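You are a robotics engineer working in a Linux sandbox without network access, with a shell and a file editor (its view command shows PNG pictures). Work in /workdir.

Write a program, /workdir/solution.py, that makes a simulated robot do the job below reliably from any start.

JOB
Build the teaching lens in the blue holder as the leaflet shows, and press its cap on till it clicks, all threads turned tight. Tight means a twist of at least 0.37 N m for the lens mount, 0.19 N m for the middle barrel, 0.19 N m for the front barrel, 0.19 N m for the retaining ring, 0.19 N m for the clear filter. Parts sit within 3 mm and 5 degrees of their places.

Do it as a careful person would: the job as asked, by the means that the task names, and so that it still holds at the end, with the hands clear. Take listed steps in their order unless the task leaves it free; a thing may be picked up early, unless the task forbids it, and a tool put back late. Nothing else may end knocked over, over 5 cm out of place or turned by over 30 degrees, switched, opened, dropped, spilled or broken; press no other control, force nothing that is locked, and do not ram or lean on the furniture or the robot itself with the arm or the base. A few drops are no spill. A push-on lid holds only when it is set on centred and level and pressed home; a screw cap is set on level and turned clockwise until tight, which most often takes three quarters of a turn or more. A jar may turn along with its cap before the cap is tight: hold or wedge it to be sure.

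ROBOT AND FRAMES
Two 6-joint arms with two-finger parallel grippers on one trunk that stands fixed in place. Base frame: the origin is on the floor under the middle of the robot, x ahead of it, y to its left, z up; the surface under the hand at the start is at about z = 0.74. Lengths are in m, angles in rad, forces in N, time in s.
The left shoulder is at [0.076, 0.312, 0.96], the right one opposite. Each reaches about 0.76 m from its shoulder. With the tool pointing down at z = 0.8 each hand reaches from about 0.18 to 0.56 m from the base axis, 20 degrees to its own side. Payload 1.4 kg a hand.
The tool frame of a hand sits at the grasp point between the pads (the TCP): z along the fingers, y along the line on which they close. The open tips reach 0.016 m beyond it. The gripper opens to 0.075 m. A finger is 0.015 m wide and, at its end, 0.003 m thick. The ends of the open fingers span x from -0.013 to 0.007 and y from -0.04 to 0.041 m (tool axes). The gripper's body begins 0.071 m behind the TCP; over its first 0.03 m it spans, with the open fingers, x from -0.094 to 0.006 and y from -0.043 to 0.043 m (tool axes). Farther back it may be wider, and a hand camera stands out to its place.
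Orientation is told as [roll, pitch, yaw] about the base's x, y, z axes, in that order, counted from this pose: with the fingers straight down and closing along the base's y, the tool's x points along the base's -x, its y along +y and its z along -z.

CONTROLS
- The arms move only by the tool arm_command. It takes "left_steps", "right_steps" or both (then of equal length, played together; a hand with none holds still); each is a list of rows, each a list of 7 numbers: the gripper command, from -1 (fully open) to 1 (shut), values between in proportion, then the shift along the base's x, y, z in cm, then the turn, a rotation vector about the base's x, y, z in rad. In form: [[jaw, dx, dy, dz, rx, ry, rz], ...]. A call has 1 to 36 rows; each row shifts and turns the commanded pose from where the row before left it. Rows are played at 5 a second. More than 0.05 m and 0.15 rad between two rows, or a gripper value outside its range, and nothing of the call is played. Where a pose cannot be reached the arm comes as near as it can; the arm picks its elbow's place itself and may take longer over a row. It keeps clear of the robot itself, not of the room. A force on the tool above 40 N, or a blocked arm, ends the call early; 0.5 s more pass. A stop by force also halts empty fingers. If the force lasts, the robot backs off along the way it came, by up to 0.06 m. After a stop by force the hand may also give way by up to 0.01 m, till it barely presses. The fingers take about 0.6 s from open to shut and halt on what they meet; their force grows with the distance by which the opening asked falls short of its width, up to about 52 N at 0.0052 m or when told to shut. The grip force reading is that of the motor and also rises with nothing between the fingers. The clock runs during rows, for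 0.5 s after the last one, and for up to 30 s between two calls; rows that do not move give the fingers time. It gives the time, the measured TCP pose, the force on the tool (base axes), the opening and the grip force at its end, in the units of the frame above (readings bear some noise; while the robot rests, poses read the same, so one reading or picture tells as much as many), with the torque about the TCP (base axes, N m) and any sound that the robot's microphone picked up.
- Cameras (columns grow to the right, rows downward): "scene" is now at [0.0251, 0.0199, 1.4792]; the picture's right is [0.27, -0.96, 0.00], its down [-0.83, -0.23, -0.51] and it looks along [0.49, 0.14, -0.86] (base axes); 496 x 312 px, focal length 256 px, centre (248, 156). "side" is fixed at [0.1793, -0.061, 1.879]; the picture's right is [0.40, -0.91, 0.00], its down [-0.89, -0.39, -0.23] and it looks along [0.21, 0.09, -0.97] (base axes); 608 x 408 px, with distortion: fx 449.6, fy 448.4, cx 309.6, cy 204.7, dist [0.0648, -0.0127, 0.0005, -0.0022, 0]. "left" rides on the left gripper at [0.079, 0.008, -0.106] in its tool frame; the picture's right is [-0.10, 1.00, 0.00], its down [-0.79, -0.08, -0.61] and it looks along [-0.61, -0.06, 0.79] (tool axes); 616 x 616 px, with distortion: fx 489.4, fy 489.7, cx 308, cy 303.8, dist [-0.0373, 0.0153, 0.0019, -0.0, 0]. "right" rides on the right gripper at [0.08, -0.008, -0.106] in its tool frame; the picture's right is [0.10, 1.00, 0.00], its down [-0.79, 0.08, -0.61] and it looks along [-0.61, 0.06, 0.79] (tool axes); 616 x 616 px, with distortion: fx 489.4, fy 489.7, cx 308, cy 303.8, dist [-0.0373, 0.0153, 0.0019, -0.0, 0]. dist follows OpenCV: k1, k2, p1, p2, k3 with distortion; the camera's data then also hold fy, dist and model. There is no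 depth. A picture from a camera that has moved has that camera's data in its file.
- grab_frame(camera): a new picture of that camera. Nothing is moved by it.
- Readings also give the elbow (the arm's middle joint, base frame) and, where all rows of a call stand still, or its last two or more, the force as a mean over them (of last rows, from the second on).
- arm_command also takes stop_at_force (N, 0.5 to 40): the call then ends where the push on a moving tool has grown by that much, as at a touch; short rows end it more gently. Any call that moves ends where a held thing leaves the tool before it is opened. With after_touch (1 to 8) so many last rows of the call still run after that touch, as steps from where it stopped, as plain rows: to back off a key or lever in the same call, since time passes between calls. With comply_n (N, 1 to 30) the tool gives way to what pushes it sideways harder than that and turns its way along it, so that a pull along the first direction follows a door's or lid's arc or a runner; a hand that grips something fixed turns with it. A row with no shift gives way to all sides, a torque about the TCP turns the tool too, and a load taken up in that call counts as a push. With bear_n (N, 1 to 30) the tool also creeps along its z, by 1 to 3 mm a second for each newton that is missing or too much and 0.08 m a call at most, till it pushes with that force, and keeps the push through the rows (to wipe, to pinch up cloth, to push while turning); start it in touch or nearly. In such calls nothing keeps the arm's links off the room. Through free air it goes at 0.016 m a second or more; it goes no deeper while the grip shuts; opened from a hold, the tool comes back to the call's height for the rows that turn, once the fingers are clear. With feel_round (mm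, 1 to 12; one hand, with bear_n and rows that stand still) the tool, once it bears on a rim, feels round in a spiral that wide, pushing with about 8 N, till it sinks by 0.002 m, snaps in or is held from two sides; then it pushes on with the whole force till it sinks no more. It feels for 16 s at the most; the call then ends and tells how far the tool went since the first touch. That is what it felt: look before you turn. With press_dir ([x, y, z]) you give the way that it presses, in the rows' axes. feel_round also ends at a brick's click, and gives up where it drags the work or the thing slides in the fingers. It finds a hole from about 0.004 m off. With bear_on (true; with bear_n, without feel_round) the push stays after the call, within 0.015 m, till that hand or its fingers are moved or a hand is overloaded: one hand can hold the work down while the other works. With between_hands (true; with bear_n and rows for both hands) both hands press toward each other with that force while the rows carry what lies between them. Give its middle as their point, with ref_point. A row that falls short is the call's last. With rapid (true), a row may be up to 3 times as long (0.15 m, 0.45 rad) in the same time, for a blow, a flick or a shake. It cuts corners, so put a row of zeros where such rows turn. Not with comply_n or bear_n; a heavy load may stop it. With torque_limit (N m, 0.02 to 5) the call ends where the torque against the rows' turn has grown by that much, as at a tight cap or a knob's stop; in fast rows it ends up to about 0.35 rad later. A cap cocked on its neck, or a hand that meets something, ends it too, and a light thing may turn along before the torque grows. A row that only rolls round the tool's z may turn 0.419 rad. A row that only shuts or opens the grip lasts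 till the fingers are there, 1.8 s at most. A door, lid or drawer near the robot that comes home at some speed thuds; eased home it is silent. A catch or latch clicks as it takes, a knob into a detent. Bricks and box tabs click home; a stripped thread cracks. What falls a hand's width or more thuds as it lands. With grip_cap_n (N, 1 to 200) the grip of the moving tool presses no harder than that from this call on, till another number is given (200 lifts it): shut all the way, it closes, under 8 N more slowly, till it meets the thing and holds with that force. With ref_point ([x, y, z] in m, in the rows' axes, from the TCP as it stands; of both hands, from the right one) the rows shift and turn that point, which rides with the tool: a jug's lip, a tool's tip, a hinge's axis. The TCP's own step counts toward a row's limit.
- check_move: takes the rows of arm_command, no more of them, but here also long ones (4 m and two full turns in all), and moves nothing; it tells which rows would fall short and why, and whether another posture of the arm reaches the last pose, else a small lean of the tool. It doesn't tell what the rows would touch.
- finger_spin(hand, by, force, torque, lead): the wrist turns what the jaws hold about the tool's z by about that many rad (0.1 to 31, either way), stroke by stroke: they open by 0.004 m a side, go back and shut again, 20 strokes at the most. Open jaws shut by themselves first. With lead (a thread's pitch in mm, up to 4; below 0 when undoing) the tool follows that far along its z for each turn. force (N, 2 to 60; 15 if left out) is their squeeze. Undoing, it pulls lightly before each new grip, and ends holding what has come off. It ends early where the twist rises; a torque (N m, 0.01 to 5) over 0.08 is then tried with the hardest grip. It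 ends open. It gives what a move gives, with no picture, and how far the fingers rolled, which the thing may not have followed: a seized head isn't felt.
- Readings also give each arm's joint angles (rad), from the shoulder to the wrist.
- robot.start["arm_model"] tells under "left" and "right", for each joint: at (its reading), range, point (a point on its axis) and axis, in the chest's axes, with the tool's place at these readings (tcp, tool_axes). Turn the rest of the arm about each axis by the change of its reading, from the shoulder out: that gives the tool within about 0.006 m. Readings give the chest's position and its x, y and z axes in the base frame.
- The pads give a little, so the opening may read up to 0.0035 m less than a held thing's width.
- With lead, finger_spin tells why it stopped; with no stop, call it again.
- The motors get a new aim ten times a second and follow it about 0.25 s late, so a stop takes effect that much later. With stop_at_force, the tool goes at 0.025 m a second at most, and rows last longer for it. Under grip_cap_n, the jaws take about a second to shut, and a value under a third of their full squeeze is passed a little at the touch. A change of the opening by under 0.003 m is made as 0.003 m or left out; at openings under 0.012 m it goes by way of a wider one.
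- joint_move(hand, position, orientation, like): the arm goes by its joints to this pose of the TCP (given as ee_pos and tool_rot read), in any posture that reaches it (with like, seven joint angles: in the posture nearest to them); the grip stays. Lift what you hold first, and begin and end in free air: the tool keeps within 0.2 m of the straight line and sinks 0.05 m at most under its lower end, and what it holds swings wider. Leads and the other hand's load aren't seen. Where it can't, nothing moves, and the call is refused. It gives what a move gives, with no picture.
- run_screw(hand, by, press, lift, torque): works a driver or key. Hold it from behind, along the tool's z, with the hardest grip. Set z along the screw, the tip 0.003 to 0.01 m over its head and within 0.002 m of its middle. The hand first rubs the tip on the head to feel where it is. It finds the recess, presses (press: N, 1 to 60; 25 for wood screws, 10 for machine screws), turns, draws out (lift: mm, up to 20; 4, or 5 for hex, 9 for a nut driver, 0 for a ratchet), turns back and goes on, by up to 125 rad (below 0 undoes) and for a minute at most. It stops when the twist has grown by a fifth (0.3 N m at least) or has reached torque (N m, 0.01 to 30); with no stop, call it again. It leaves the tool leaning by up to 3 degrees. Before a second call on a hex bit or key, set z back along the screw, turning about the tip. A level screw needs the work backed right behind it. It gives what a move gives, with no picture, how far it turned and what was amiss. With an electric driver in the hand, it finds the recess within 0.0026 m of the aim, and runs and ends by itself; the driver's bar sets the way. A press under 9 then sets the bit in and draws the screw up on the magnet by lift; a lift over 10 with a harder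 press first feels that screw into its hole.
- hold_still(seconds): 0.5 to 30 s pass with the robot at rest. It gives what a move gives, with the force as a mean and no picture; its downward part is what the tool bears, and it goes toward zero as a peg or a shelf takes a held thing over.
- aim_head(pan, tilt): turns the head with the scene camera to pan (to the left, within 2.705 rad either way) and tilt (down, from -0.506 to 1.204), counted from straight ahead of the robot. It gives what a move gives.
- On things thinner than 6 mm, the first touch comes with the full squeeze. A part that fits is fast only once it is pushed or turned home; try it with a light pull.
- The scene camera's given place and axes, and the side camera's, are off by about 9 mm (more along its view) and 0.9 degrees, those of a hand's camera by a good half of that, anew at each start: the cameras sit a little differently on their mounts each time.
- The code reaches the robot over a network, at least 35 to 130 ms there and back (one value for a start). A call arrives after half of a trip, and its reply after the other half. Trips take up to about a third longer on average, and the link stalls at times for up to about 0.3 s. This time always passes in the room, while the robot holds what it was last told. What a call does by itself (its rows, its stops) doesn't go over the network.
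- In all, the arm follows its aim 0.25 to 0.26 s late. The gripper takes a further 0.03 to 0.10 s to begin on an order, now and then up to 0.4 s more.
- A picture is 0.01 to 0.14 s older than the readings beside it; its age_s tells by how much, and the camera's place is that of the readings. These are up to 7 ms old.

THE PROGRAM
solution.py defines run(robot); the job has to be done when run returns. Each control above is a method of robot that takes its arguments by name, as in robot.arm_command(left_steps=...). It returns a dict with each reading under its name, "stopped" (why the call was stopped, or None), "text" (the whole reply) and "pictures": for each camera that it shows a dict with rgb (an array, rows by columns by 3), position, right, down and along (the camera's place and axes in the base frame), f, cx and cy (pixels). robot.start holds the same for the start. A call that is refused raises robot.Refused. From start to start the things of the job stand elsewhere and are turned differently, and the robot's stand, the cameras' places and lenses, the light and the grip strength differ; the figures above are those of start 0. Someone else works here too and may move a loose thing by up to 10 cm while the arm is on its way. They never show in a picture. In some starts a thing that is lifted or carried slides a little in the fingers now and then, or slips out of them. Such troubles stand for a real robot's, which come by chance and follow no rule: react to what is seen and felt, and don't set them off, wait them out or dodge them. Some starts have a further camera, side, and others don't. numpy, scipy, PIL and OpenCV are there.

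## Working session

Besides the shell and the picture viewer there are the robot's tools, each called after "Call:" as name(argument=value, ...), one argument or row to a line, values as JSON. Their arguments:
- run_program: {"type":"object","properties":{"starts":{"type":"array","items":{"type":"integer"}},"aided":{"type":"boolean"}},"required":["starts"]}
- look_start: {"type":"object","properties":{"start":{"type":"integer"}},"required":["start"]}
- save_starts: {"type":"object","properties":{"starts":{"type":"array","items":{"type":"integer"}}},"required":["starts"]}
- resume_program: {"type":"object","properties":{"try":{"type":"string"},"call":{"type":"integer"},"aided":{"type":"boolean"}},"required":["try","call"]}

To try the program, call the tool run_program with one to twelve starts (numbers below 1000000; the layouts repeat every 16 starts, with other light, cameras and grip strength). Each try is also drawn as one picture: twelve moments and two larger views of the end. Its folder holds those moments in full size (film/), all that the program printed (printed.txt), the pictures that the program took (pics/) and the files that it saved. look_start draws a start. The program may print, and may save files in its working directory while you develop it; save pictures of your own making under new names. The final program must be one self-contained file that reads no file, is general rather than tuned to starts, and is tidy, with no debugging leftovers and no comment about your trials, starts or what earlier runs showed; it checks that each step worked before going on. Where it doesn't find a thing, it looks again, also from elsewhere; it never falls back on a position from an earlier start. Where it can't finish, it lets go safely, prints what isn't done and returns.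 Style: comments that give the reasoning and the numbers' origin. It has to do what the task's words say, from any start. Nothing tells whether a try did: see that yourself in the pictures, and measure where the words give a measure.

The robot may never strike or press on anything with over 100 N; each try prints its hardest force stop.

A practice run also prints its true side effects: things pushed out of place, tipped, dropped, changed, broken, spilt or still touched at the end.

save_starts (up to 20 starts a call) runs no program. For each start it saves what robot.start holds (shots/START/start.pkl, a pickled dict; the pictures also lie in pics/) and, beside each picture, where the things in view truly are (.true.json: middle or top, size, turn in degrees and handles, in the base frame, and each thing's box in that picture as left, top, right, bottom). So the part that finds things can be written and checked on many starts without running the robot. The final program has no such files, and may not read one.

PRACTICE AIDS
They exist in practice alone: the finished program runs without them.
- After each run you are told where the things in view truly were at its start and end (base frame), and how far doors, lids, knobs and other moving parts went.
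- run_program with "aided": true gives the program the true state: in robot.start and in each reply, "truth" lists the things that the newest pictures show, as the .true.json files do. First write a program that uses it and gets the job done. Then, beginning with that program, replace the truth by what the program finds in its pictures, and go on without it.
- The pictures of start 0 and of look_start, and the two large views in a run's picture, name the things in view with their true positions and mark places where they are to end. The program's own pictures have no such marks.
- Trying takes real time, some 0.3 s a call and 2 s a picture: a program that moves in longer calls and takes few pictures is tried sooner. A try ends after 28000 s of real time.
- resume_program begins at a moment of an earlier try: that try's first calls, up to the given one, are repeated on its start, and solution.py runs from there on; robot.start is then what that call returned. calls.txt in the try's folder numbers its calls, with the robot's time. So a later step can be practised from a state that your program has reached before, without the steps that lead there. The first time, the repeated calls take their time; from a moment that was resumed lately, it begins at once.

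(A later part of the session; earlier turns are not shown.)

```bash
cd /workdir && cat src/g_bench.py src/h_planner.py
```

```text
# ----------------------------------------------------------------------------------------------
# Looking
# ----------------------------------------------------------------------------------------------

class Record:
    """How well a loose part is known. The leaflet's drawings can pass for parts, but only poorly or
    from one place, so a record is sure when the part has fitted well and from two places."""

    def __init__(self):
        self.score, self.eyes, self.sure = 0.0, [], False

    def note(self, score, eye):
        if all(norm(eye - other) > 0.07 for other in self.eyes):
            self.eyes.append(eye)
        self.score = max(self.score, score)
        self.sure = self.sure or len(self.eyes) > 1 and self.score > 0.55


class Bench:
    """What is known of the table, and the looking that keeps it up to date."""

    def __init__(self, robot):
        self.robot, self.last = robot, robot.start
        self.rig = Rig()
        self.hands = {side: Hand(self, side) for side in SIDES}
        self.loose = {}  # the records of the parts that have a place on the table
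        self.dropped = set()  # parts that may not stand on their feet
        self.built = []
        self.stack = HOLDER.shape
        self.heard = ""

    def call(self, name, **arguments):
        reply = getattr(self.robot, name)(**arguments)
        self.heard += str(reply.get("heard", ""))
        if "clock" in reply:
            self.last = reply
            if why_stopped(reply):
                self.resync()
        return reply

    def resync(self):
        """A stop, in whatever call, sets the commands of both arms to their measured poses."""
        for hand in self.hands.values():
            hand.command, hand.bias = hand.reading(), np.zeros(6)

    def hand_for(self, place):
        """The hand that looks at this place."""
        return self.hands["left" if place[1] > -0.1 else "right"]

    def note_standing(self, part, foot, spread):
        self.rig.put(part, foot, spread)
        self.loose[part] = Record()
        self.loose[part].sure = True
        self.dropped.discard(part)

    def lose(self, part, place):
        """Notes that a part has left the fingers above this place, and may lie anyhow."""
        self.rig.put(part, place, 0.03)
        self.loose.pop(part, None)
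        self.dropped.add(part)

    def picture(self, hand):
        """A view from the hand at rest. Its pose is taken from the same readings that steer the
        arm, since the place given with the picture differs from them by a millimetre."""
        for _ in range(4):
            before = hand.read("ee_pos")
            self.call("hold_still", seconds=0.5)
            if norm(hand.read("ee_pos") - before) < 0.0005:
                break
        view = View(self.call("grab_frame", camera=hand.side)["pictures"][hand.side])
        view.q = hand.joints()
        self.rig.new_posture(hand.side, view.q)
        return view

    def shape_of(self, thing):
        return self.stack if thing is HOLDER else thing.shape

    def block_hand(self, hand, view):
        place, axes = self.rig.mount(hand.side)
        view.blocked[:] = 0
        block_gripper(view, (place, axes), float(hand.read("opening")))
        if hand.load:
            view.block((hull_points(hand.load.shape, *hand.grasp) - place) @ axes, 4)

    def measure_load(self, hand, view):
        """Finds the part between the fingers, farther afield if it has slid."""
        part, (place, axes) = hand.load, self.rig.mount(hand.side)
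        opening, shape = float(hand.read("opening")), part.shape
        if part.soft:
            shape = shape.squashed(axes[1], min(1.0, opening / (2 * part.wall)))
        view.blocked[:] = 0
        foot, axis = axes.T @ (hand.grasp[0] - place), axes.T @ hand.grasp[1]
        fits = [find(shape, view, foot, axis, 14, 0.03, 0.06)]
        if fits[0] is None or fits[0].score < 0.5:
            fits += [find(shape, view, foot, rot(axes[1] * swing) @ axis, 50, 0.1, 0.1) for swing in (-0.15, 0, 0.15)]
        fit = max(filter(None, fits), key=lambda fit: fit.score, default=None)
        say('  load', part.name, fit and ('score %.2f' % fit.score, len(fits), ((place + axes @ fit.foot - hand.grasp[0]) * 1e3).round(1).tolist(), np.degrees(np.cross(hand.grasp[1], axes @ fit.axis)).round(1).tolist()))  # DEV
        if fit is None or fit.score < (0.35 if hand.read("finger_force") > 2 else 0.45) or opening < 1.2 * part.wall:
            raise Trouble(f"the {part.name} is not in the fingers")
        hand.grasp = place + axes @ fit.foot, axes @ fit.axis

    def take_in(self, hand, view, thing, fit):
        X = edge_points(self.shape_of(thing), view, fit.foot, fit.axis)[0]
        return len(X) > 0 and self.rig.learn(hand.side, view.q, thing, fit, float(np.mean((X - fit.foot) @ fit.axis)))

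    def look(self, hand, view=None, seen=(), only=None):
        """Finds the known things where they are expected, nearest first since they hide one
        another, and learns from them. Returns their fits, with those already seen."""
        view, seen, rig = view or self.picture(hand), dict(seen), self.rig
        self.block_hand(hand, view)
        eye = rig.camera(hand.side, view.q)[0]
        for thing in only or sorted([HOLDER, *self.loose], key=lambda thing: norm(rig.place(thing) - eye)):
            shape = self.shape_of(thing)
            foot, axis, G = rig.expect(hand.side, view.q, thing)
            if foot[2] < 0.03 or norm(foot) > 0.45:
                continue
            X, _, _, _, share = edge_points(shape, view, foot, axis)
            if thing not in seen and len(X) > 30 and share > (0.2 if thing is HOLDER and self.built else 0.55):
                middle = X.mean(0)
                F = frame_of(middle / norm(middle))
                A = F.T @ np.hstack([np.eye(3), -skew(middle - foot) @ frame_of(axis)[:, :2]]) @ G
                doubt = 3 * np.sqrt(np.diag(A @ rig.C @ A.T)) / norm(middle)
                reach = int(np.clip(max(doubt[:2]) * view.f[0], 7, 100))
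                fit = find(shape, view, foot, axis, reach, min(doubt[2], 0.1))
                if (fit is not None and fit.score > 0.4
                        and (reach < 20 or thing is HOLDER or has_colour(thing, view, fit.foot, fit.axis))
                        and self.take_in(hand, view, thing, fit)):
                    seen[thing] = fit
                elif share > 0.8 and thing in self.loose and (not fit or fit.score < 0.3 or self.loose[thing].score < 0.6):
                    self.loose[thing] = Record()
                if thing is HOLDER or thing not in seen: say('  seen' if thing in seen else '  MISS', thing.name, fit and ('score %.2f share %.2f' % (fit.score, share), ((fit.foot + fit.axis * ((middle - foot) @ axis) - foot - axis * ((middle - foot) @ axis)) * 1e3).round(1).tolist()))  # DEV
            if thing in seen:
                foot, axis = seen[thing].foot, seen[thing].axis
                if thing in self.loose:
                    self.loose[thing].note(seen[thing].score, eye)
            view.block(hull_points(shape, foot, axis), 3)
        return seen

    def scan(self, hand, view=None):
        """Like look, but also tells the parts in the picture by shape and colour alone, so that new,
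        moved and mistaken ones are put right."""
        view, rig = view or self.picture(hand), self.rig
        seen = self.look(hand, view)
        self.block_hand(hand, view)
        view.block(hull_points(self.stack, *rig.expect(hand.side, view.q, HOLDER)[:2]), 4)
        eye, axes, _ = rig.camera(hand.side, view.q)
        wanted = [part for part in KIT if part not in self.built and part is not hand.load]
        for part, fit in list(sightings(wanted, view, (eye, axes))):
            foot, old = eye + axes @ fit.foot, self.loose.get(part, Record())
            beside = [other for other in self.loose if norm((rig.place(other) - foot)[:2])
                      < 0.7 * (other.shape.radius + part.shape.radius)]
            if any(other in seen and (other is part or seen[other].evidence > fit.evidence) for other in beside):
                continue
            if part not in beside and fit.score < old.score + 0.05 * old.sure:
                continue
            if any(self.loose[other].score > fit.score for other in beside if other not in seen and other is not part):
                continue
            say('  NEW', part.name, '%.2f' % fit.score, foot.round(3), 'was %.2f' % old.score, [o.name for o in beside] or '')  # DEV
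            for other in beside:
                del self.loose[other]
                seen.pop(other, None)
            rig.put(part, foot, 0.02)
            self.loose[part] = Record()
            view.blocked[:] = 0
            if self.take_in(hand, view, part, fit):
                seen[part] = fit
                self.loose[part].note(fit.score, eye)
            else: say('  (not on table)')  # DEV
        return seen

    def place_on_lens(self, hand, view, part):
        """The part's foot and lean, if it shows on the lens: on its axis, else perched on its top."""
        self.block_hand(hand, view)
        base, up, _ = self.rig.expect(hand.side, view.q, HOLDER)
        # The lens's own edges are left out, or its top would pass for the part.
        for pixel in edge_points(self.stack, view, base, up, 1.0)[1]:
            cv2.circle(view.blocked, tuple(pixel.round().astype(int).tolist()), 2, 1, -1)
        top = max(self.stack.height, part.seat)
        leaning = [rot(frame_of(up) @ heading(a) * 0.2) @ up for a in np.arange(6) * math.pi / 3]
        for guesses in ([(z, up, 10, 0.0) for z in np.arange(part.seat, top + 0.005, 0.004)],
                        [(top, axis, 45, 0.06, 0.1) for axis in [up] + leaning]):
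            fits = []
            for z, *guess in guesses:
                shape = Shape(np.vstack([part.shape.rings, self.stack.rings - np.array([0, 0, z, z]) / MM]),
                              part.shape.edges)
                shape.radius, shape.height = part.shape.radius, part.shape.height
                fits.append(find(shape, view, base + up * z, *guess))
            fits = [fit for fit in fits if fit and fit.score > 0.5 and (fit.foot - base) @ up > part.seat - 0.0025]
            if fits:
                fit = max(fits, key=lambda fit: fit.evidence)
                break
        else:
            return None
        # A picture tells directions better than distances, so the ray to the part's top is cut with
        # the axis, provided that it passes near.
        rim = fit.foot + fit.axis * part.shape.height
        A = np.column_stack([up, -rim / norm(rim)])
        cut = np.linalg.lstsq(A, -base, rcond=None)[0]
        offset = self.rig.camera(hand.side, view.q)[1] @ (fit.foot - base)
        if norm(A @ cut + base) < 0.002 and abs(norm(rim) - cut[1]) < 0.005:
            offset = UP * (cut[0] - part.shape.height)
        say('  on lens', part.name, 'score %.2f z %.1f aside %.1f lean %.1f depth %.1f' % (fit.score, offset[2] * 1e3, norm(A @ cut + base) * 1e3, math.degrees(norm(between(up, fit.axis))), (norm(rim) - cut[1]) * 1e3), (offset * 1e3).round(1))  # DEV
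        return self.rig.place(HOLDER) + offset, norm(between(up, fit.axis))


# ----------------------------------------------------------------------------------------------
# Planning ways and grips
# ----------------------------------------------------------------------------------------------

PARK = {side: (np.array([0.24, 0.52 * s, 0.96]), aim(0.6 * s, 0)) for side, s in SIDES.items()}
RELAY_TILTS = np.r_[np.arange(0.35, 0.8, 0.08), np.arange(0.8, 1.05, 0.03)]


def lens_height(part):
    """The height of the lens when it is this part's turn."""
    return max([HOLDER.shape.height] + [p.seat + p.shape.height for p in KIT[:KIT.index(part)]])


def clear_height(side, p, R):
    """How far a gripping pose has to rise for the hand and its part to be above all parts."""
    return FLOOR + 0.014 - min(TABLE, lowest(hand_balls(side, p, R, WIDE_OPEN)))


class Planner(Bench):
    def posts(self, without=(), top=0.0):
        """What stands on the table, as upright cylinders; the lens at least as tall as top."""
        x, y, _ = self.rig.place(HOLDER)
        posts = [(x, y, 0.044, TABLE + 0.024), (x, y, 0.03, TABLE + max(top, self.stack.height))]
        posts += [(x, y + d, 0.016, TABLE + 0.009) for d in (-0.055, 0.055)]  # the holder's two tabs
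        return posts + [(*self.rig.place(part)[:2], part.shape.radius, TABLE + part.shape.height)
                        for part in self.loose if part not in without]

    def travel_gap(self, hand, p, R):
        load = hull_points(hand.load.shape, *hand.grasp)[::2] if hand.load else None
        balls = hand_balls(hand.side, p, R, 2 * hand.load.wall if hand.load else WIDE_OPEN, load)
        return min(gap_to_posts(balls, self.posts()[1:2]), gap_to_stand(balls), lowest(balls) - FLOOR + 0.006)

    def route(self, hand, start, goal):
        """Corners of the shortest way found above the parts and clear of the lens, or None. It keeps
        18 mm off if it can, else 8 mm; less only near an end that is itself nearer."""
        ends = [(p, self.travel_gap(hand, p, R) - 0.002) for p, R in (start, goal)]

        def detours(p, R):
            out, corners = heading(bearing(hand.side, p)), []
            for z in [p[2]] + [z for z in np.arange(0.83, 1.0, 0.025) if z > p[2]]:
                for shift in (0 * out, -0.07 * out, -0.14 * out, 0.07 * np.cross(UP, out), -0.07 * np.cross(UP, out)):
                    if hand.reaches(np.r_[p[:2], z] + shift, R, 0.36):
                        corners.append((np.r_[p[:2], z] + shift, R))
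            return corners

        def free(a, b, clearance):
            poses = line(*a, *b, 0.012, 0.1)
            for p, R in poses[2::4] + poses[::4] + poses[1::2]:
                need = min([clearance] + [gap + 0.2 * norm(p - end) for end, gap in ends])
                if self.travel_gap(hand, p, R) < need or not hand.reaches(p, R, 0.36):
                    return False
            return True

        if free(start, goal, 0.018):
            return [goal]
        for clearance in (0.018, 0.008):
            firsts = [corner for corner in detours(*start) if free(start, corner, clearance)]
            lasts = [corner for corner in detours(*goal) if free(corner, goal, clearance)]
            ways = [[start, a, b, goal] for a in firsts for b in lasts]
            for way in sorted(ways, key=lambda way: sum(norm(a[0] - b[0]) for a, b in zip(way, way[1:]))):
                if free(way[1], way[2], clearance):
                    return way[1:]
        return None

    def travel(self, hand, p, R):
        """Moves a hand through free air. Only one arm works at a time; the other waits aside."""
        other = self.hands["left" if hand.side == "right" else "right"]
        if p is not PARK[hand.side][0] and norm(other.pose()[0] - PARK[other.side][0]) > 0.06:
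            self.travel(other, *PARK[other.side])
        start = hand.pose()
        corners = self.route(hand, start, (p, R))
        if corners is None:
            raise Trouble(f"no free way for the {hand.side} hand to {p.round(3)}")
        hand.bias = np.zeros(6)
        poses = []
        for a, b in zip([start] + corners, corners):
            poses += line(*a, *b, 0.03, 0.12) + [b]  # a still row, so that the corner isn't cut
        hand.move(poses + [(p, R)])

    def viewpoint(self, hand, target, yaw, tilt, distance):
        """The tool pose from which the target shows in the free upper part of the picture."""
        R = aim(yaw, tilt)
        place, axes = self.rig.mount(hand.side)
        ray = axes @ [0, -0.33, 1]
        return target - R @ (place + ray / norm(ray) * distance), R

    def go_to_see(self, hand, target, swing=0.0, tilt=-0.3, distance=0.34):
        """Brings the camera to look at a place, as steeply as the arm allows. False if it can't."""
        hand.jaw = -1.0
        for tilt in np.arange(tilt, 0.75, 0.1):
            pose = self.viewpoint(hand, target, bearing(hand.side, target) + swing, tilt, distance)
            if hand.reaches(*pose) and self.travel_gap(hand, *pose) > 0.03 and self.route(hand, hand.pose(), pose):
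                self.travel(hand, *pose)
                return True
        return False

    def grip_gap(self, hand, p, R, opening, posts):
        """The room around the open hand on its way down to a grip; negative if that's out of reach."""
        balls = hand_balls(hand.side, p, R, opening)
        body = balls[balls[:, 3] > 0]
        # Fingers that lean far reach well past the part's axis, so they may fall 4 mm short.
        if not (lowest(body) > TABLE + 0.001 and hand.reaches(p, R, 0.57 if R[2, 2] < -0.6 else 0.42)
                and hand.reaches(p + UP * clear_height(hand.side, p, R), R, 0.36)):
            return -1.0
        # The arm is modelled more coarsely than the fingers, so stand and lens get a wider berth.
        return min(gap_to_stand(balls) - 0.005, gap_to_posts(body, posts[1:2]) - 0.008,
                   *(gap_to_posts(balls + [0, 0, z, 0], posts) for z in (0, 0.015)))

    def best_grip(self, hand, part, foot, tilts, posts, room=0.003):
        """(cost, yaw, tilt) of the best way to take a part, or None. Wanted: 12 mm of room, the
        first of the tilts, the hand in line with the arm, and the elbow not nearly straight."""
        grips = []
        for rank, tilt in enumerate(tilts):
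            for swing in sorted(np.arange(-1.5, 1.51, 0.15), key=abs):
                cost = 0.2 * abs(swing) + 0.1 * rank
                if grips and cost >= min(grips)[0]:
                    break
                yaw = bearing(hand.side, foot) + swing
                pose = grip_pose(part, foot, yaw, tilt)
                gap = self.grip_gap(hand, *pose, jaw_gap(part.wall), posts)
                if gap > room:
                    elbow = self.rig.motors_for(hand.side, *pose)[2]
                    grips.append((cost + 100 * max(0.0, 0.012 - gap) + 2 * max(0.0, 0.7 - elbow), yaw, tilt))
        return min(grips, default=None)

    def building_tilts(self, part):
        """Tilts with which the left hand can bring this part onto the lens and turn it there."""
        hand, place = self.hands["left"], self.rig.place(HOLDER)
        swing = 0.6 if part.fit == "thread" else 0
        for tilt in np.arange(0.42, 0.7, 0.04):
            if all(hand.reaches(*grip_pose(part, place + UP * (lens_height(part) + 0.015), bearing("left", place) + s,
                                           tilt), 0.65) for s in (-swing, swing)):
                break
        return [tilt, tilt + 0.05, tilt + 0.1]

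    def relay_grips(self, part, posts, room=0.003):
        """(cost, yaw, tilt, side) for each hand that can take the part at all, the best first."""
        foot = self.rig.place(part)
        grips = [(self.best_grip(hand, part, foot, RELAY_TILTS, posts, room), side) for side, hand in self.hands.items()]
        return sorted((*grip, side) for grip, side in grips if grip)

    def free_spot(self, hand, part, tilt, away_from=None):
        """A place and yaw where this hand can set the part down, such that the left one can take it
        up when its turn comes. It keeps to x < 0.56, well in front of the leaflet."""
        left, now, then = self.hands["left"], self.posts([part]), self.posts([part], lens_height(part))
        spots = []
        for x in np.arange(0.28, 0.56, 0.02):
            for y in np.arange(-0.2, 0.6, 0.02):
                spot = np.array([x, y, TABLE])
                room = gap_to_posts(np.array([[x, y, TABLE, part.shape.radius]]), now)
                far = max(norm((spot - shoulder(side))[:2]) for side in ("left", hand.side))
                if room > 0.018 and far < 0.55 and (away_from is None or norm(spot - away_from) > 0.22):
                    spots.append((norm(spot - self.rig.place(part)) * 0.5 + 2 * max(0.0, far - 0.47)
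                                  + 6 * max(0.0, 0.05 - room), x, y))
        tilts = self.building_tilts(part)[:1]
        for _, x, y in sorted(spots):
            spot = np.array([x, y, TABLE])
            down = self.best_grip(hand, part, spot, [tilt], now, 0.008)
            if down and self.best_grip(left, part, spot, tilts, then, 0.008):
                return spot, down[1]
        return None
```

```bash
cd /workdir && cat src/j_handler.py
```

```text
# ----------------------------------------------------------------------------------------------
# Finding, taking up and setting down the parts
# ----------------------------------------------------------------------------------------------

# Places to look at. From 0.34 m a picture covers about 0.4 by 0.3 m.
STATIONS = [np.array([x, y, TABLE]) for i, y in enumerate((0.2, 0.4, 0.6, 0.02, -0.18, -0.4))
            for x in (0.32, 0.47, 0.62)[::(-1) ** (i + 1)]]
# Swing, tilt and distance of views of the holder that differ enough to tell the joints' errors apart.
CALIBRATION_VIEWS = [(0, -0.1, 0.33), (0.6, 0.1, 0.28), (-0.6, -0.1, 0.28), (-0.5, 0.4, 0.26), (0.1, 0.3, 0.22)]


class Handler(Righter):
    def blue_places(self):
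        """Places of the blue patches in the work area as the head camera sees it, largest first."""
        for pan in (0.2, -0.4, 0.7):
            self.call("aim_head", pan=pan, tilt=1.0)
            view = View(self.call("grab_frame", camera="scene")["pictures"]["scene"])
            red, green, blue = np.moveaxis(view.rgb.astype(int), 2, 0)
            _, _, stats, centres = cv2.connectedComponentsWithStats(((blue - red > 35) & (blue - green > 15)).astype(np.uint8))
            eye, axes = view.given
            for i in np.argsort(-stats[1:, cv2.CC_STAT_AREA])[:3] + 1:
                ray = axes @ view.rays(centres[i])[0]
                place = eye + ray * (TABLE + 0.015 - eye[2]) / ray[2]
                if in_work_area(place):
                    yield np.r_[place[:2], TABLE]

    def calibrate(self, hand):
        """Learns an arm's errors afresh from views of the holder, which can't be mistaken for anything
        else. False unless all views but one at most agree."""
        rig, found = self.rig, []
        rig.forget(hand.side)
        for swing, tilt, distance in CALIBRATION_VIEWS:
            if self.go_to_see(hand, rig.place(HOLDER), swing, tilt, distance):
                view = self.picture(hand)
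                if not found:
                    rig.reset(rig.first[hand.side] + rig.MOUNT, *measure_mount(hand.side, [view]))
                seen = self.look(hand, view, only=[HOLDER])
                found.append(bool(seen))
                if seen:
                    self.look(hand, view, seen)
        return any(found) and found.count(False) < 2

    def survey(self):
        """Finds the holder and all parts, and calibrates both arms on the way."""
        left, right = self.hands.values()
        for hand in (left, right):
            hand.move(line(*hand.pose(), *PARK[hand.side], 0.04, 0.12))
        for place in self.blue_places():
            self.rig.put(HOLDER, place, 0.015)
            if self.calibrate(left):
                break
        else:
            raise Trouble("the holder was not found")
        for hand in (left, right):
            if hand is right and not self.calibrate(right):
                self.calibrate(right)
            for target in STATIONS:
                if hand is self.hand_for(target) and self.go_to_see(hand, target):
                    self.scan(hand)

    def is_sure(self, part):
        return part in self.loose and self.loose[part].sure

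    def confirm(self, part, lenient=False):
        """Looks from several sides at the place where the part is thought to be. If lenient, a poor
        fit will do that shows in all of them."""
        hand = self.hand_for(self.rig.place(part))
        for swing, tilt in ((0.5, 0.1), (-0.5, 0.1), (0, -0.3)):
            if self.go_to_see(hand, self.rig.place(part), swing, tilt, 0.27):
                self.scan(hand)
            if self.is_sure(part) or part not in self.loose:
                break
        else:
            self.loose[part].sure = lenient and len(self.loose[part].eyes) > 2
        return self.is_sure(part)

    def stand_up(self, part, place):
        """Sets the part at this place on its foot if need be. False if it isn't there."""
        pose = self.examine(part, place)
        if pose and pose[1][2] > 0.7:
            self.note_standing(part, pose[0], 0.004)
        elif pose:
            self.set_right(part, *pose)
        return pose is not None

    def search_from(self, hand, part, sweep):
        """Looks for a part from where the hand is, and follows up what shows. Unless it was dropped,
        the first sweep expects it to stand."""
        self.loose.pop(part, None)
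        view = self.picture(hand)
        seen = self.scan(hand, view)
        self.block_hand(hand, view)
        for thing, fit in seen.items():
            if thing is not part:
                view.block(hull_points(self.shape_of(thing), fit.foot, fit.axis), 3)
        eye, axes, _ = self.rig.camera(hand.side, view.q)
        if part in self.loose and self.confirm(part, lenient=sweep == 2):
            return True
        if not sweep and part not in self.dropped:
            return False
        fits = [fit for _, fit in sightings([part], view, (eye, axes), fallen=True) if fit.score > 0.48]
        fit = max(fits, key=lambda fit: fit.evidence, default=None)
        say('  fallen?', [('%.2f' % f.score, (eye + axes @ f.foot).round(3).tolist()) for f in fits])  # DEV
        return fit is not None and self.stand_up(part, eye + axes @ (fit.foot + fit.axis * part.shape.height / 2))

    def search(self, part):
        """Looks for a part where it was last seen, then everywhere, then from other sides."""
        last = self.rig.place(part)
        say('search', part.name, last, part in self.loose and self.loose[part].score)  # DEV
        if in_work_area(last) and self.confirm(part):
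            return
        stations = sorted(STATIONS, key=lambda station: norm(station - last))
        stations.sort(key=lambda station, first=self.hand_for(stations[0]): self.hand_for(station) is not first)
        for sweep, view in enumerate(((0, 0.0, 0.3), (0.7, -0.2, 0.27), (-0.7, 0.1, 0.27))):
            for target in filter(in_work_area, [last] + stations):
                hand = self.hand_for(target)
                if self.go_to_see(hand, target, *view) and self.search_from(hand, part, sweep):
                    return
        self.loose.pop(part, None)
        raise DeadEnd(f"the {part.name} was not found")

    def take_stock(self):
        """Makes sure of every part that is left: each is also an obstacle, and only when all are
        accounted for can none have been taken for a similar one."""
        for _ in range(2 * len(KIT)):
            unsure = [part for part in KIT if part not in self.built and not self.is_sure(part)]
            dropped = [part for part in KIT if part not in self.built and part in self.dropped]
            if unsure:
                self.search(min(unsure, key=lambda part: part not in self.loose))
            elif dropped:
                self.stand_up(dropped[0], self.rig.place(dropped[0]))
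            else:
                return
        raise Trouble("the parts could not all be made out")

    def pick(self, hand, part, yaw, tilt):
        """Takes the part up. False if things turn out not to stand as the grip was planned for."""
        rig, planned = self.rig, self.rig.place(part)
        hand.jaw = jaw_command(jaw_gap(part.wall))
        p, R = grip_pose(part, planned, yaw, tilt)
        p = p + UP * clear_height(hand.side, p, R)
        for distance in np.arange(0.16, 0.24, 0.01):
            pose = self.viewpoint(hand, planned + UP * part.shape.height / 2, yaw, tilt, distance)
            if hand.reaches(*pose) and self.travel_gap(hand, *pose) > 0.016:
                p = pose[0]
                break
        self.travel(hand, p, R)
        if part not in self.scan(hand):
            self.loose[part] = Record()
            return False
        p, R = grip_pose(part, rig.place(part), yaw, tilt)
        if (norm(rig.place(part) - planned) > 0.006
                or self.grip_gap(hand, p, R, jaw_gap(part.wall), self.posts([part])) < 0.0015):
            return False
        above = p + UP * clear_height(hand.side, p, R)
        self.travel(hand, above, R)
        hand.go(p + UP * 0.004, R)
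        if part not in self.look(hand):
            hand.go(above, R)
            return False
        hand.take(part, rig.place(part), yaw, tilt)
        del self.loose[part]
        p, R = hand.pose()
        hand.go(np.r_[p[:2], above[2]], R, step=0.02)
        self.measure_load(hand, self.picture(hand))
        return True

    def lower(self, hand, base, yaw, entry):
        """Lowers the held part along the vertical through base till it rests; returns the height of
        its foot. Above the height entry, where it is still free, its drift is steered against. A
        push of a few newtons tells resting on something from the joints' sticking."""
        least, stalls = 1.0, 0
        for step in range(50):
            miss = hand.held()[0] - base
            say('    foot', (miss * 1e3).round(1))  # DEV
            stalls = stalls + 1 if miss[2] > least - 0.0007 else 0
            if stalls == 4:
                break
            least = min(least, miss[2])
            if step and not stalls and miss[2] > entry - 0.002:
                hand.bias[:2] -= 0.6 * miss[:2]
            hand.bias[2] = 0
            pose = hand.pose_to_hold(base + UP * (miss[2] - (0.002 if stalls else 0.004)), yaw)
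            hand.move([pose] * 2, push=stalls and 1 + 0.7 * stalls)
        return miss[2]

    def set_down(self, hand, spot, yaw):
        part = hand.load
        p, R = hand.pose_to_hold(spot, yaw)
        rise = clear_height(hand.side, p, R)
        self.travel(hand, p + UP * rise, R)
        view = self.picture(hand)
        self.measure_load(hand, view)
        self.scan(hand, view)
        hand.go(*hand.pose_to_hold(spot + UP * 0.012, yaw))
        if self.lower(hand, spot, yaw, 0.0) > 0.005:
            raise Trouble(f"something is in the way of the {part.name}")
        self.note_standing(part, hand.held()[0], 0.002)
        hand.let_go()
        p, R = hand.pose()
        hand.go(p + UP * rise, R, step=0.02)
        self.look(hand)

    def relay(self, part, away_from=None):
        """Moves a part to a free spot that is handy for the left arm. False if there is no way to."""
        for _, yaw, tilt, side in self.relay_grips(part, self.posts([part])):
            hand = self.hands[side]
            if self.free_spot(hand, part, tilt, away_from):
                say('relay', part.name, side, '%.2f %.2f' % (yaw, tilt))  # DEV
                if self.pick(hand, part, yaw, tilt):
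                    self.put_aside(hand, away_from)
                return True
        return False

    def put_aside(self, hand, away_from=None):
        R = hand.pose_to_hold(np.zeros(3), 0.0)[1]
        spot = self.free_spot(hand, hand.load, math.acos(-R[2, 2]), away_from)
        if spot is None:
            raise Trouble(f"no room to set the {hand.load.name} down")
        self.set_down(hand, *spot)

    def make_room(self):
        """Moves away, while that can still be done, the parts that the growing lens would shut in."""
        for part in KIT[len(self.built) + 1:]:
            for _ in range(3):
                self.take_stock()
                if norm(self.rig.place(part) - self.rig.place(HOLDER)) > 0.3:
                    break
                posts = self.posts(KIT[:KIT.index(part) + 1], lens_height(part))
                if any(self.best_grip(hand, part, self.rig.place(part), RELAY_TILTS, posts, 0.006)
                       for hand in self.hands.values()) or not self.relay(part):
                    break

    def fetch(self, part):
        """Gets the part into the left hand: as it stands, else by way of a free spot, else after
        moving a neighbour that is in the way."""
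        left = self.hands["left"]
        for _ in range(10):
            self.take_stock()
            foot = self.rig.place(part)
            grip = self.best_grip(left, part, foot, self.building_tilts(part), self.posts([part]))
            say('fetch', part.name, foot, grip and np.round(grip, 2))  # DEV
            if grip:
                if self.pick(left, part, *grip[1:]):
                    return
            elif not self.relay(part):
                near = sorted(set(self.loose) - {part}, key=lambda other: norm(self.rig.place(other) - foot))
                if not any(self.relay_grips(part, self.posts([part, other])) and self.relay(other, foot)
                           for other in near[:3]):
                    break
        raise Trouble(f"the {part.name} could not be taken")
```

```bash
cd /workdir && cat src/k_job.py
```

```text
# ----------------------------------------------------------------------------------------------
# Building the lens
# ----------------------------------------------------------------------------------------------

class Job(Handler):
    turned = 0.0  # how far the current part has been screwed in
    fastened = False  # whether it has been felt to be tight or heard to click

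    def look_at_work(self, hand):
        """One picture shows both the held part and the lens, so their offset is free of the arm's errors."""
        view = self.picture(hand)
        self.measure_load(hand, view)
        self.look(hand, view)
        say('    held', ((hand.held()[0] - self.rig.place(HOLDER)) * 1e3).round(1)); truly(self, hand.load.name)  # DEV

    def approach(self, hand, yaw):
        """Carries the part low, where a fall does little harm, till it is near a lens that has grown tall."""
        foot, base = hand.held()[0], self.rig.place(HOLDER)
        way = (foot - base) * [1, 1, 0]
        if self.stack.height > foot[2] - TABLE:
            for distance in np.arange(0.1, norm(way) - 0.04, 0.03):
                pose = hand.pose_to_hold(base + way / norm(way) * distance + UP * (FLOOR + 0.014 - TABLE), yaw)
                if self.travel_gap(hand, *pose) > 0.018 and len(self.route(hand, hand.pose(), pose) or ()) == 1:
                    self.travel(hand, *pose)
                    return

    def insert(self, hand):
        """Brings the held part down onto its seat, or onto the start of its thread."""
        part, rig = hand.load, self.rig
        yaw = bearing(hand.side, rig.place(HOLDER)) + (0.6 if part.fit == "thread" else 0)
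        above = max(self.stack.height, FLOOR - TABLE) + 0.014
        self.approach(hand, yaw)
        self.travel(hand, *hand.pose_to_hold(rig.place(HOLDER) + UP * above, yaw))
        if not part.soft:  # In the light grip, a part that meets a rim would swivel and wedge.
            hand.set_jaws(0)
        self.look_at_work(hand)
        if hand.tip_height() < part.tip - 0.003:
            raise Trouble(f"the {part.name} is held too low")
        for _ in range(3):
            for _ in range(3):
                p, R = hand.pose_to_hold(rig.place(HOLDER) + UP * (self.stack.height + 0.007), yaw)
                hand.go(p, R)
                hand.settle(p, R, hand.grasp[0], tries=2)
                self.look_at_work(hand)
                if norm((hand.held()[0] - rig.place(HOLDER))[:2]) < 0.0015:
                    break
            checkpoint(self, 'hover ' + part.name)  # DEV
            base = rig.place(HOLDER)
            for radius in (0.002, 0.004, 0.006, None):
                z = self.lower(hand, base, yaw, part.entry)
                if z < part.rest + 0.0025:
                    return
                if radius:  # It stands on a rim: rub it round in a small circle till it finds the bore.
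                    circle = [base + UP * (z - 0.002) + heading(a) * radius for a in np.linspace(0, 2 * math.pi, 10)]
                    hand.move([hand.pose_to_hold(foot, yaw) for foot in circle], push=2.0)
            self.look_at_work(hand)
            hand.bias = np.zeros(6)
        raise Trouble(f"the {part.name} does not go in")

    def swung(self, p, R, angle, step):
        """Poses that turn a pose about the lens's axis."""
        base, n = self.rig.place(HOLDER), max(1, math.ceil(abs(angle) / step))
        turns = [turn(angle * k / n) for k in range(1, n + 1)]
        return [(base + T @ (p - base), T @ R) for T in turns]

    def swing_range(self, hand, part, tilt):
        """The yaws between which the hand can turn a part on the lens."""
        base = self.rig.place(HOLDER)
        ends = []
        for step in (-0.1, 0.1):
            yaw = bearing(hand.side, base)
            for _ in range(12):
                if not hand.reaches(*grip_pose(part, base + UP * (part.rest + 0.003), yaw + step, tilt), 0.6):
                    break
                yaw += step
            ends.append(yaw)
        return ends

    def foot_on_thread(self, part):
        done = np.clip(self.turned / (part.turns * 2 * math.pi), 0, 1)
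        return self.rig.place(HOLDER) + UP * (part.rest + done * (part.seat - part.rest))

    def regrip(self, hand, part, yaw, tilt):
        """Lets go, swings the open fingers round to this yaw and grips again."""
        hand.let_go()
        foot, now = self.foot_on_thread(part), yaw_of(hand.pose()[1])
        p, R = grip_pose(part, foot + UP * 0.002, now, tilt)
        hand.move([(p, R)] + self.swung(p, R, yaw - now, 0.14))
        hand.settle(*grip_pose(part, foot, yaw, tilt), within=0.0008)
        hand.grip(part, foot, firm=True)

    def screw(self, hand, part):
        """Turns the part in, stroke by stroke, and tightens it. One that jams long before its
        thread's end has gone on askew and is taken off again."""
        tilt, thread = self.building_tilts(part)[0], part.turns * 2 * math.pi
        low, high = self.swing_range(hand, part, tilt)
        while self.turned < thread + 5:
            # A firmer push on the first stroke makes the thread catch.
            stopped = self.stroke(hand, low, push=1.0 if self.turned else 3.0, torque_limit=0.4)
            if stopped or hand.read("ft_torque")[2] > 0.25:
                self.regrip(hand, part, (low + high) / 2 + 0.3, tilt)
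                if self.tighten(hand, part):
                    if self.turned > 0.7 * thread:
                        self.fastened = True
                        return
                    break
            self.regrip(hand, part, high, tilt)
        self.turned = min(self.turned, thread)
        while self.turned > -0.5:
            self.regrip(hand, part, low, tilt)
            self.stroke(hand, high)
        self.turned = 0.0
        raise Trouble(f"the thread of the {part.name} does not run")

    def stroke(self, hand, yaw, **options):
        """Turns the held part about the lens's axis to this yaw. Returns why it stopped short, or None."""
        p, R = hand.pose()
        hand.bias[2:] = 0
        stopped = hand.play(self.swung(p, R, yaw - yaw_of(R), 0.1), **options)
        self.turned += yaw_of(R) - yaw_of(hand.pose()[1])
        say('    turned %.2f' % self.turned, ((hand.held()[0] - self.rig.place(HOLDER)) * 1e3).round(1))  # DEV
        return stopped

    def tighten(self, hand, part):
        """Twists in small steps up to 0.2 N m more than is asked (the reading is good to 0.05 N m,
        and the fingers slip only at over 1 N m). False if the part just turns on."""
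        for pose in self.swung(*hand.pose(), -0.6, 0.03):
            hand.move([pose] * 3, push=1.0)
            if hand.read("ft_torque")[2] > max(part.torque + 0.2, 0.5):
                return True
        self.turned += 0.6
        return False

    def press(self, hand):
        """Presses the cap harder and harder till it snaps home; push fits take 30 N at the most."""
        p, R = hand.pose()
        for force in np.arange(5.0, 33.0, 3.0):
            hand.move([(p, R)] * 3, push=force)
            say('    press', force, ((hand.held()[0] - self.rig.place(HOLDER)) * 1e3).round(1))  # DEV
            if "snap" in self.heard or "click" in self.heard:
                self.fastened = True
                return
        raise Trouble("the cap does not click")

    def is_seated(self, part, found):
        return (found is not None and found[1] < 0.07
                and norm(found[0] - self.rig.place(HOLDER) - UP * part.seat) < 0.0025)

    def inspect(self, hand, part):
        """Lifts the open hand off the lens and looks for the part there, from up to three sides unless
        it shows seated. Returns its foot and lean, or None."""
        (p, R), found = hand.pose(), None
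        p[2] = max(p[2], TABLE + max(self.stack.height, part.rest + part.shape.height) + 0.035, 0.82)
        hand.bias = np.zeros(6)
        hand.go(p, R, step=0.015)
        for swing in (None, 0.5, -0.5):
            if swing:
                pose = self.swung(p, R, bearing(hand.side, p) + swing - yaw_of(R), 9.0)[-1]
                hand.go(*pose)
            view = self.picture(hand)
            self.look(hand, view)
            truly(self, part.name)  # DEV
            found = self.place_on_lens(hand, view, part) or found
            if self.is_seated(part, found):
                break
        return found

    def retake(self, hand, part, foot):
        """Grips a part that stands on the lens, from the hand's place above it."""
        yaw, tilt = bearing(hand.side, foot), self.building_tilts(part)[0]
        p, R = grip_pose(part, foot, yaw, tilt)
        hand.jaw = jaw_command(jaw_gap(part.wall))
        hand.go(np.r_[p[:2], max(hand.pose()[0][2], p[2] + part.shape.height)], R)
        hand.go(p + UP * 0.004, R)
        hand.take(part, foot, yaw, tilt)

    def recover(self, part):
        """After a mishap: lifts the hands clear and sets down what they still hold, unless it is fast
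        on the lens. Returns the foot and lean of the current part if it has stayed on the lens."""
        found = None
        for hand in self.hands.values():
            load, (p, R) = hand.load, hand.pose()
            foot = hand.held()[0] if load else p
            over_lens = norm((foot - self.rig.place(HOLDER))[:2]) < 0.04
            hand.bias = np.zeros(6)
            if load and not (self.turned or self.fastened):
                rise = max(FLOOR, TABLE + self.stack.height * over_lens) + 0.014 - foot[2]
                hand.play(line(p, R, p + UP * max(rise, 0.0), R, 0.01, 0.1))
                if self.holds(hand):
                    self.put_aside(hand)
                    continue
                self.lose(load, foot)
                truly(self, load.name)  # DEV
            elif not over_lens:
                hand.play(line(p, R, np.r_[p[:2], max(p[2], FLOOR + 0.03)], R, 0.01, 0.1))
            hand.load = None
            hand.set_jaws(WIDE_OPEN)
            if over_lens and hand.side == "left" and part not in self.loose:
                found = self.inspect(hand, part)
        if self.turned and found is None:
            return self.foot_on_thread(part), 0.0
        return found

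    def holds(self, hand):
        try:
            self.measure_load(hand, self.picture(hand))
        except Trouble:
            return False
        return True

    def fit(self, part, found):
        """Fits the part, from the table or from where it was found on the lens."""
        hand = self.hands["left"]
        if found is None:
            self.make_room()
            self.fetch(part)
        else:
            self.retake(hand, part, found[0])
        if not self.turned:
            self.heard = ""
            self.insert(hand)
        else:
            hand.set_jaws(0)
        if part.fit == "thread":
            self.screw(hand, part)
        elif part.fit == "snap":
            self.press(hand)
        hand.let_go()
        return self.inspect(hand, part)

    def add(self, part):
        """Tries until the part is in place. A loose part that has been felt to reach its seat counts
        as seated unless a picture shows otherwise."""
        self.turned, self.fastened = 0.0, False
        found, mishap = None, False
        for _ in range(12):
            try:
                found = self.recover(part) if mishap else self.fit(part, found)
            except Trouble as trouble:
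                print(f"Trouble: {trouble}")
                say('TROUBLE', trouble, [(h.load.name, h.held()[0]) for h in self.hands.values() if h.load])  # DEV
                mishap = True
                continue
            if self.fastened or part.fit == "loose" and (self.is_seated(part, found) or not (found or mishap)):
                self.built.append(part)
                self.stack = self.stack.carrying(part.shape, part.seat)
                checkpoint(self, 'built ' + part.name)  # DEV
                return
            mishap = False
        raise DeadEnd(f"the {part.name} could not be fitted")

    def build(self):
        if self.loose or self.built: self.survey = lambda: None  # DEV
        self.survey()
        checkpoint(self, 'surveyed')  # DEV
        for part in KIT[len(self.built):]:
            self.add(part)
        self.travel(self.hands["left"], *PARK["left"])
        say('DONE')  # DEV

    def give_up(self):
        """Leaves things safe as far as that can be done: nothing in the fingers, the hands aside."""
        steps = [lambda: self.recover(KIT[min(len(self.built), len(KIT) - 1)])]
        steps += [lambda hand=hand: self.travel(hand, *PARK[hand.side]) for hand in self.hands.values()]
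        for step in steps:
            try:
                step()
            except (Trouble, DeadEnd, self.robot.Refused) as trouble:
                print(f"Could not clear away: {trouble}")


def run(robot):
    job = Job(robot)
    try:
        job.build()
    except (Trouble, DeadEnd, robot.Refused) as trouble:
        print(f"Stopped: {trouble}")
        job.give_up()
    missing = [part.name for part in KIT if part not in job.built]
    print("Not fitted: " + ", ".join(missing) if missing else "The lens is built and its cap has clicked.")
```

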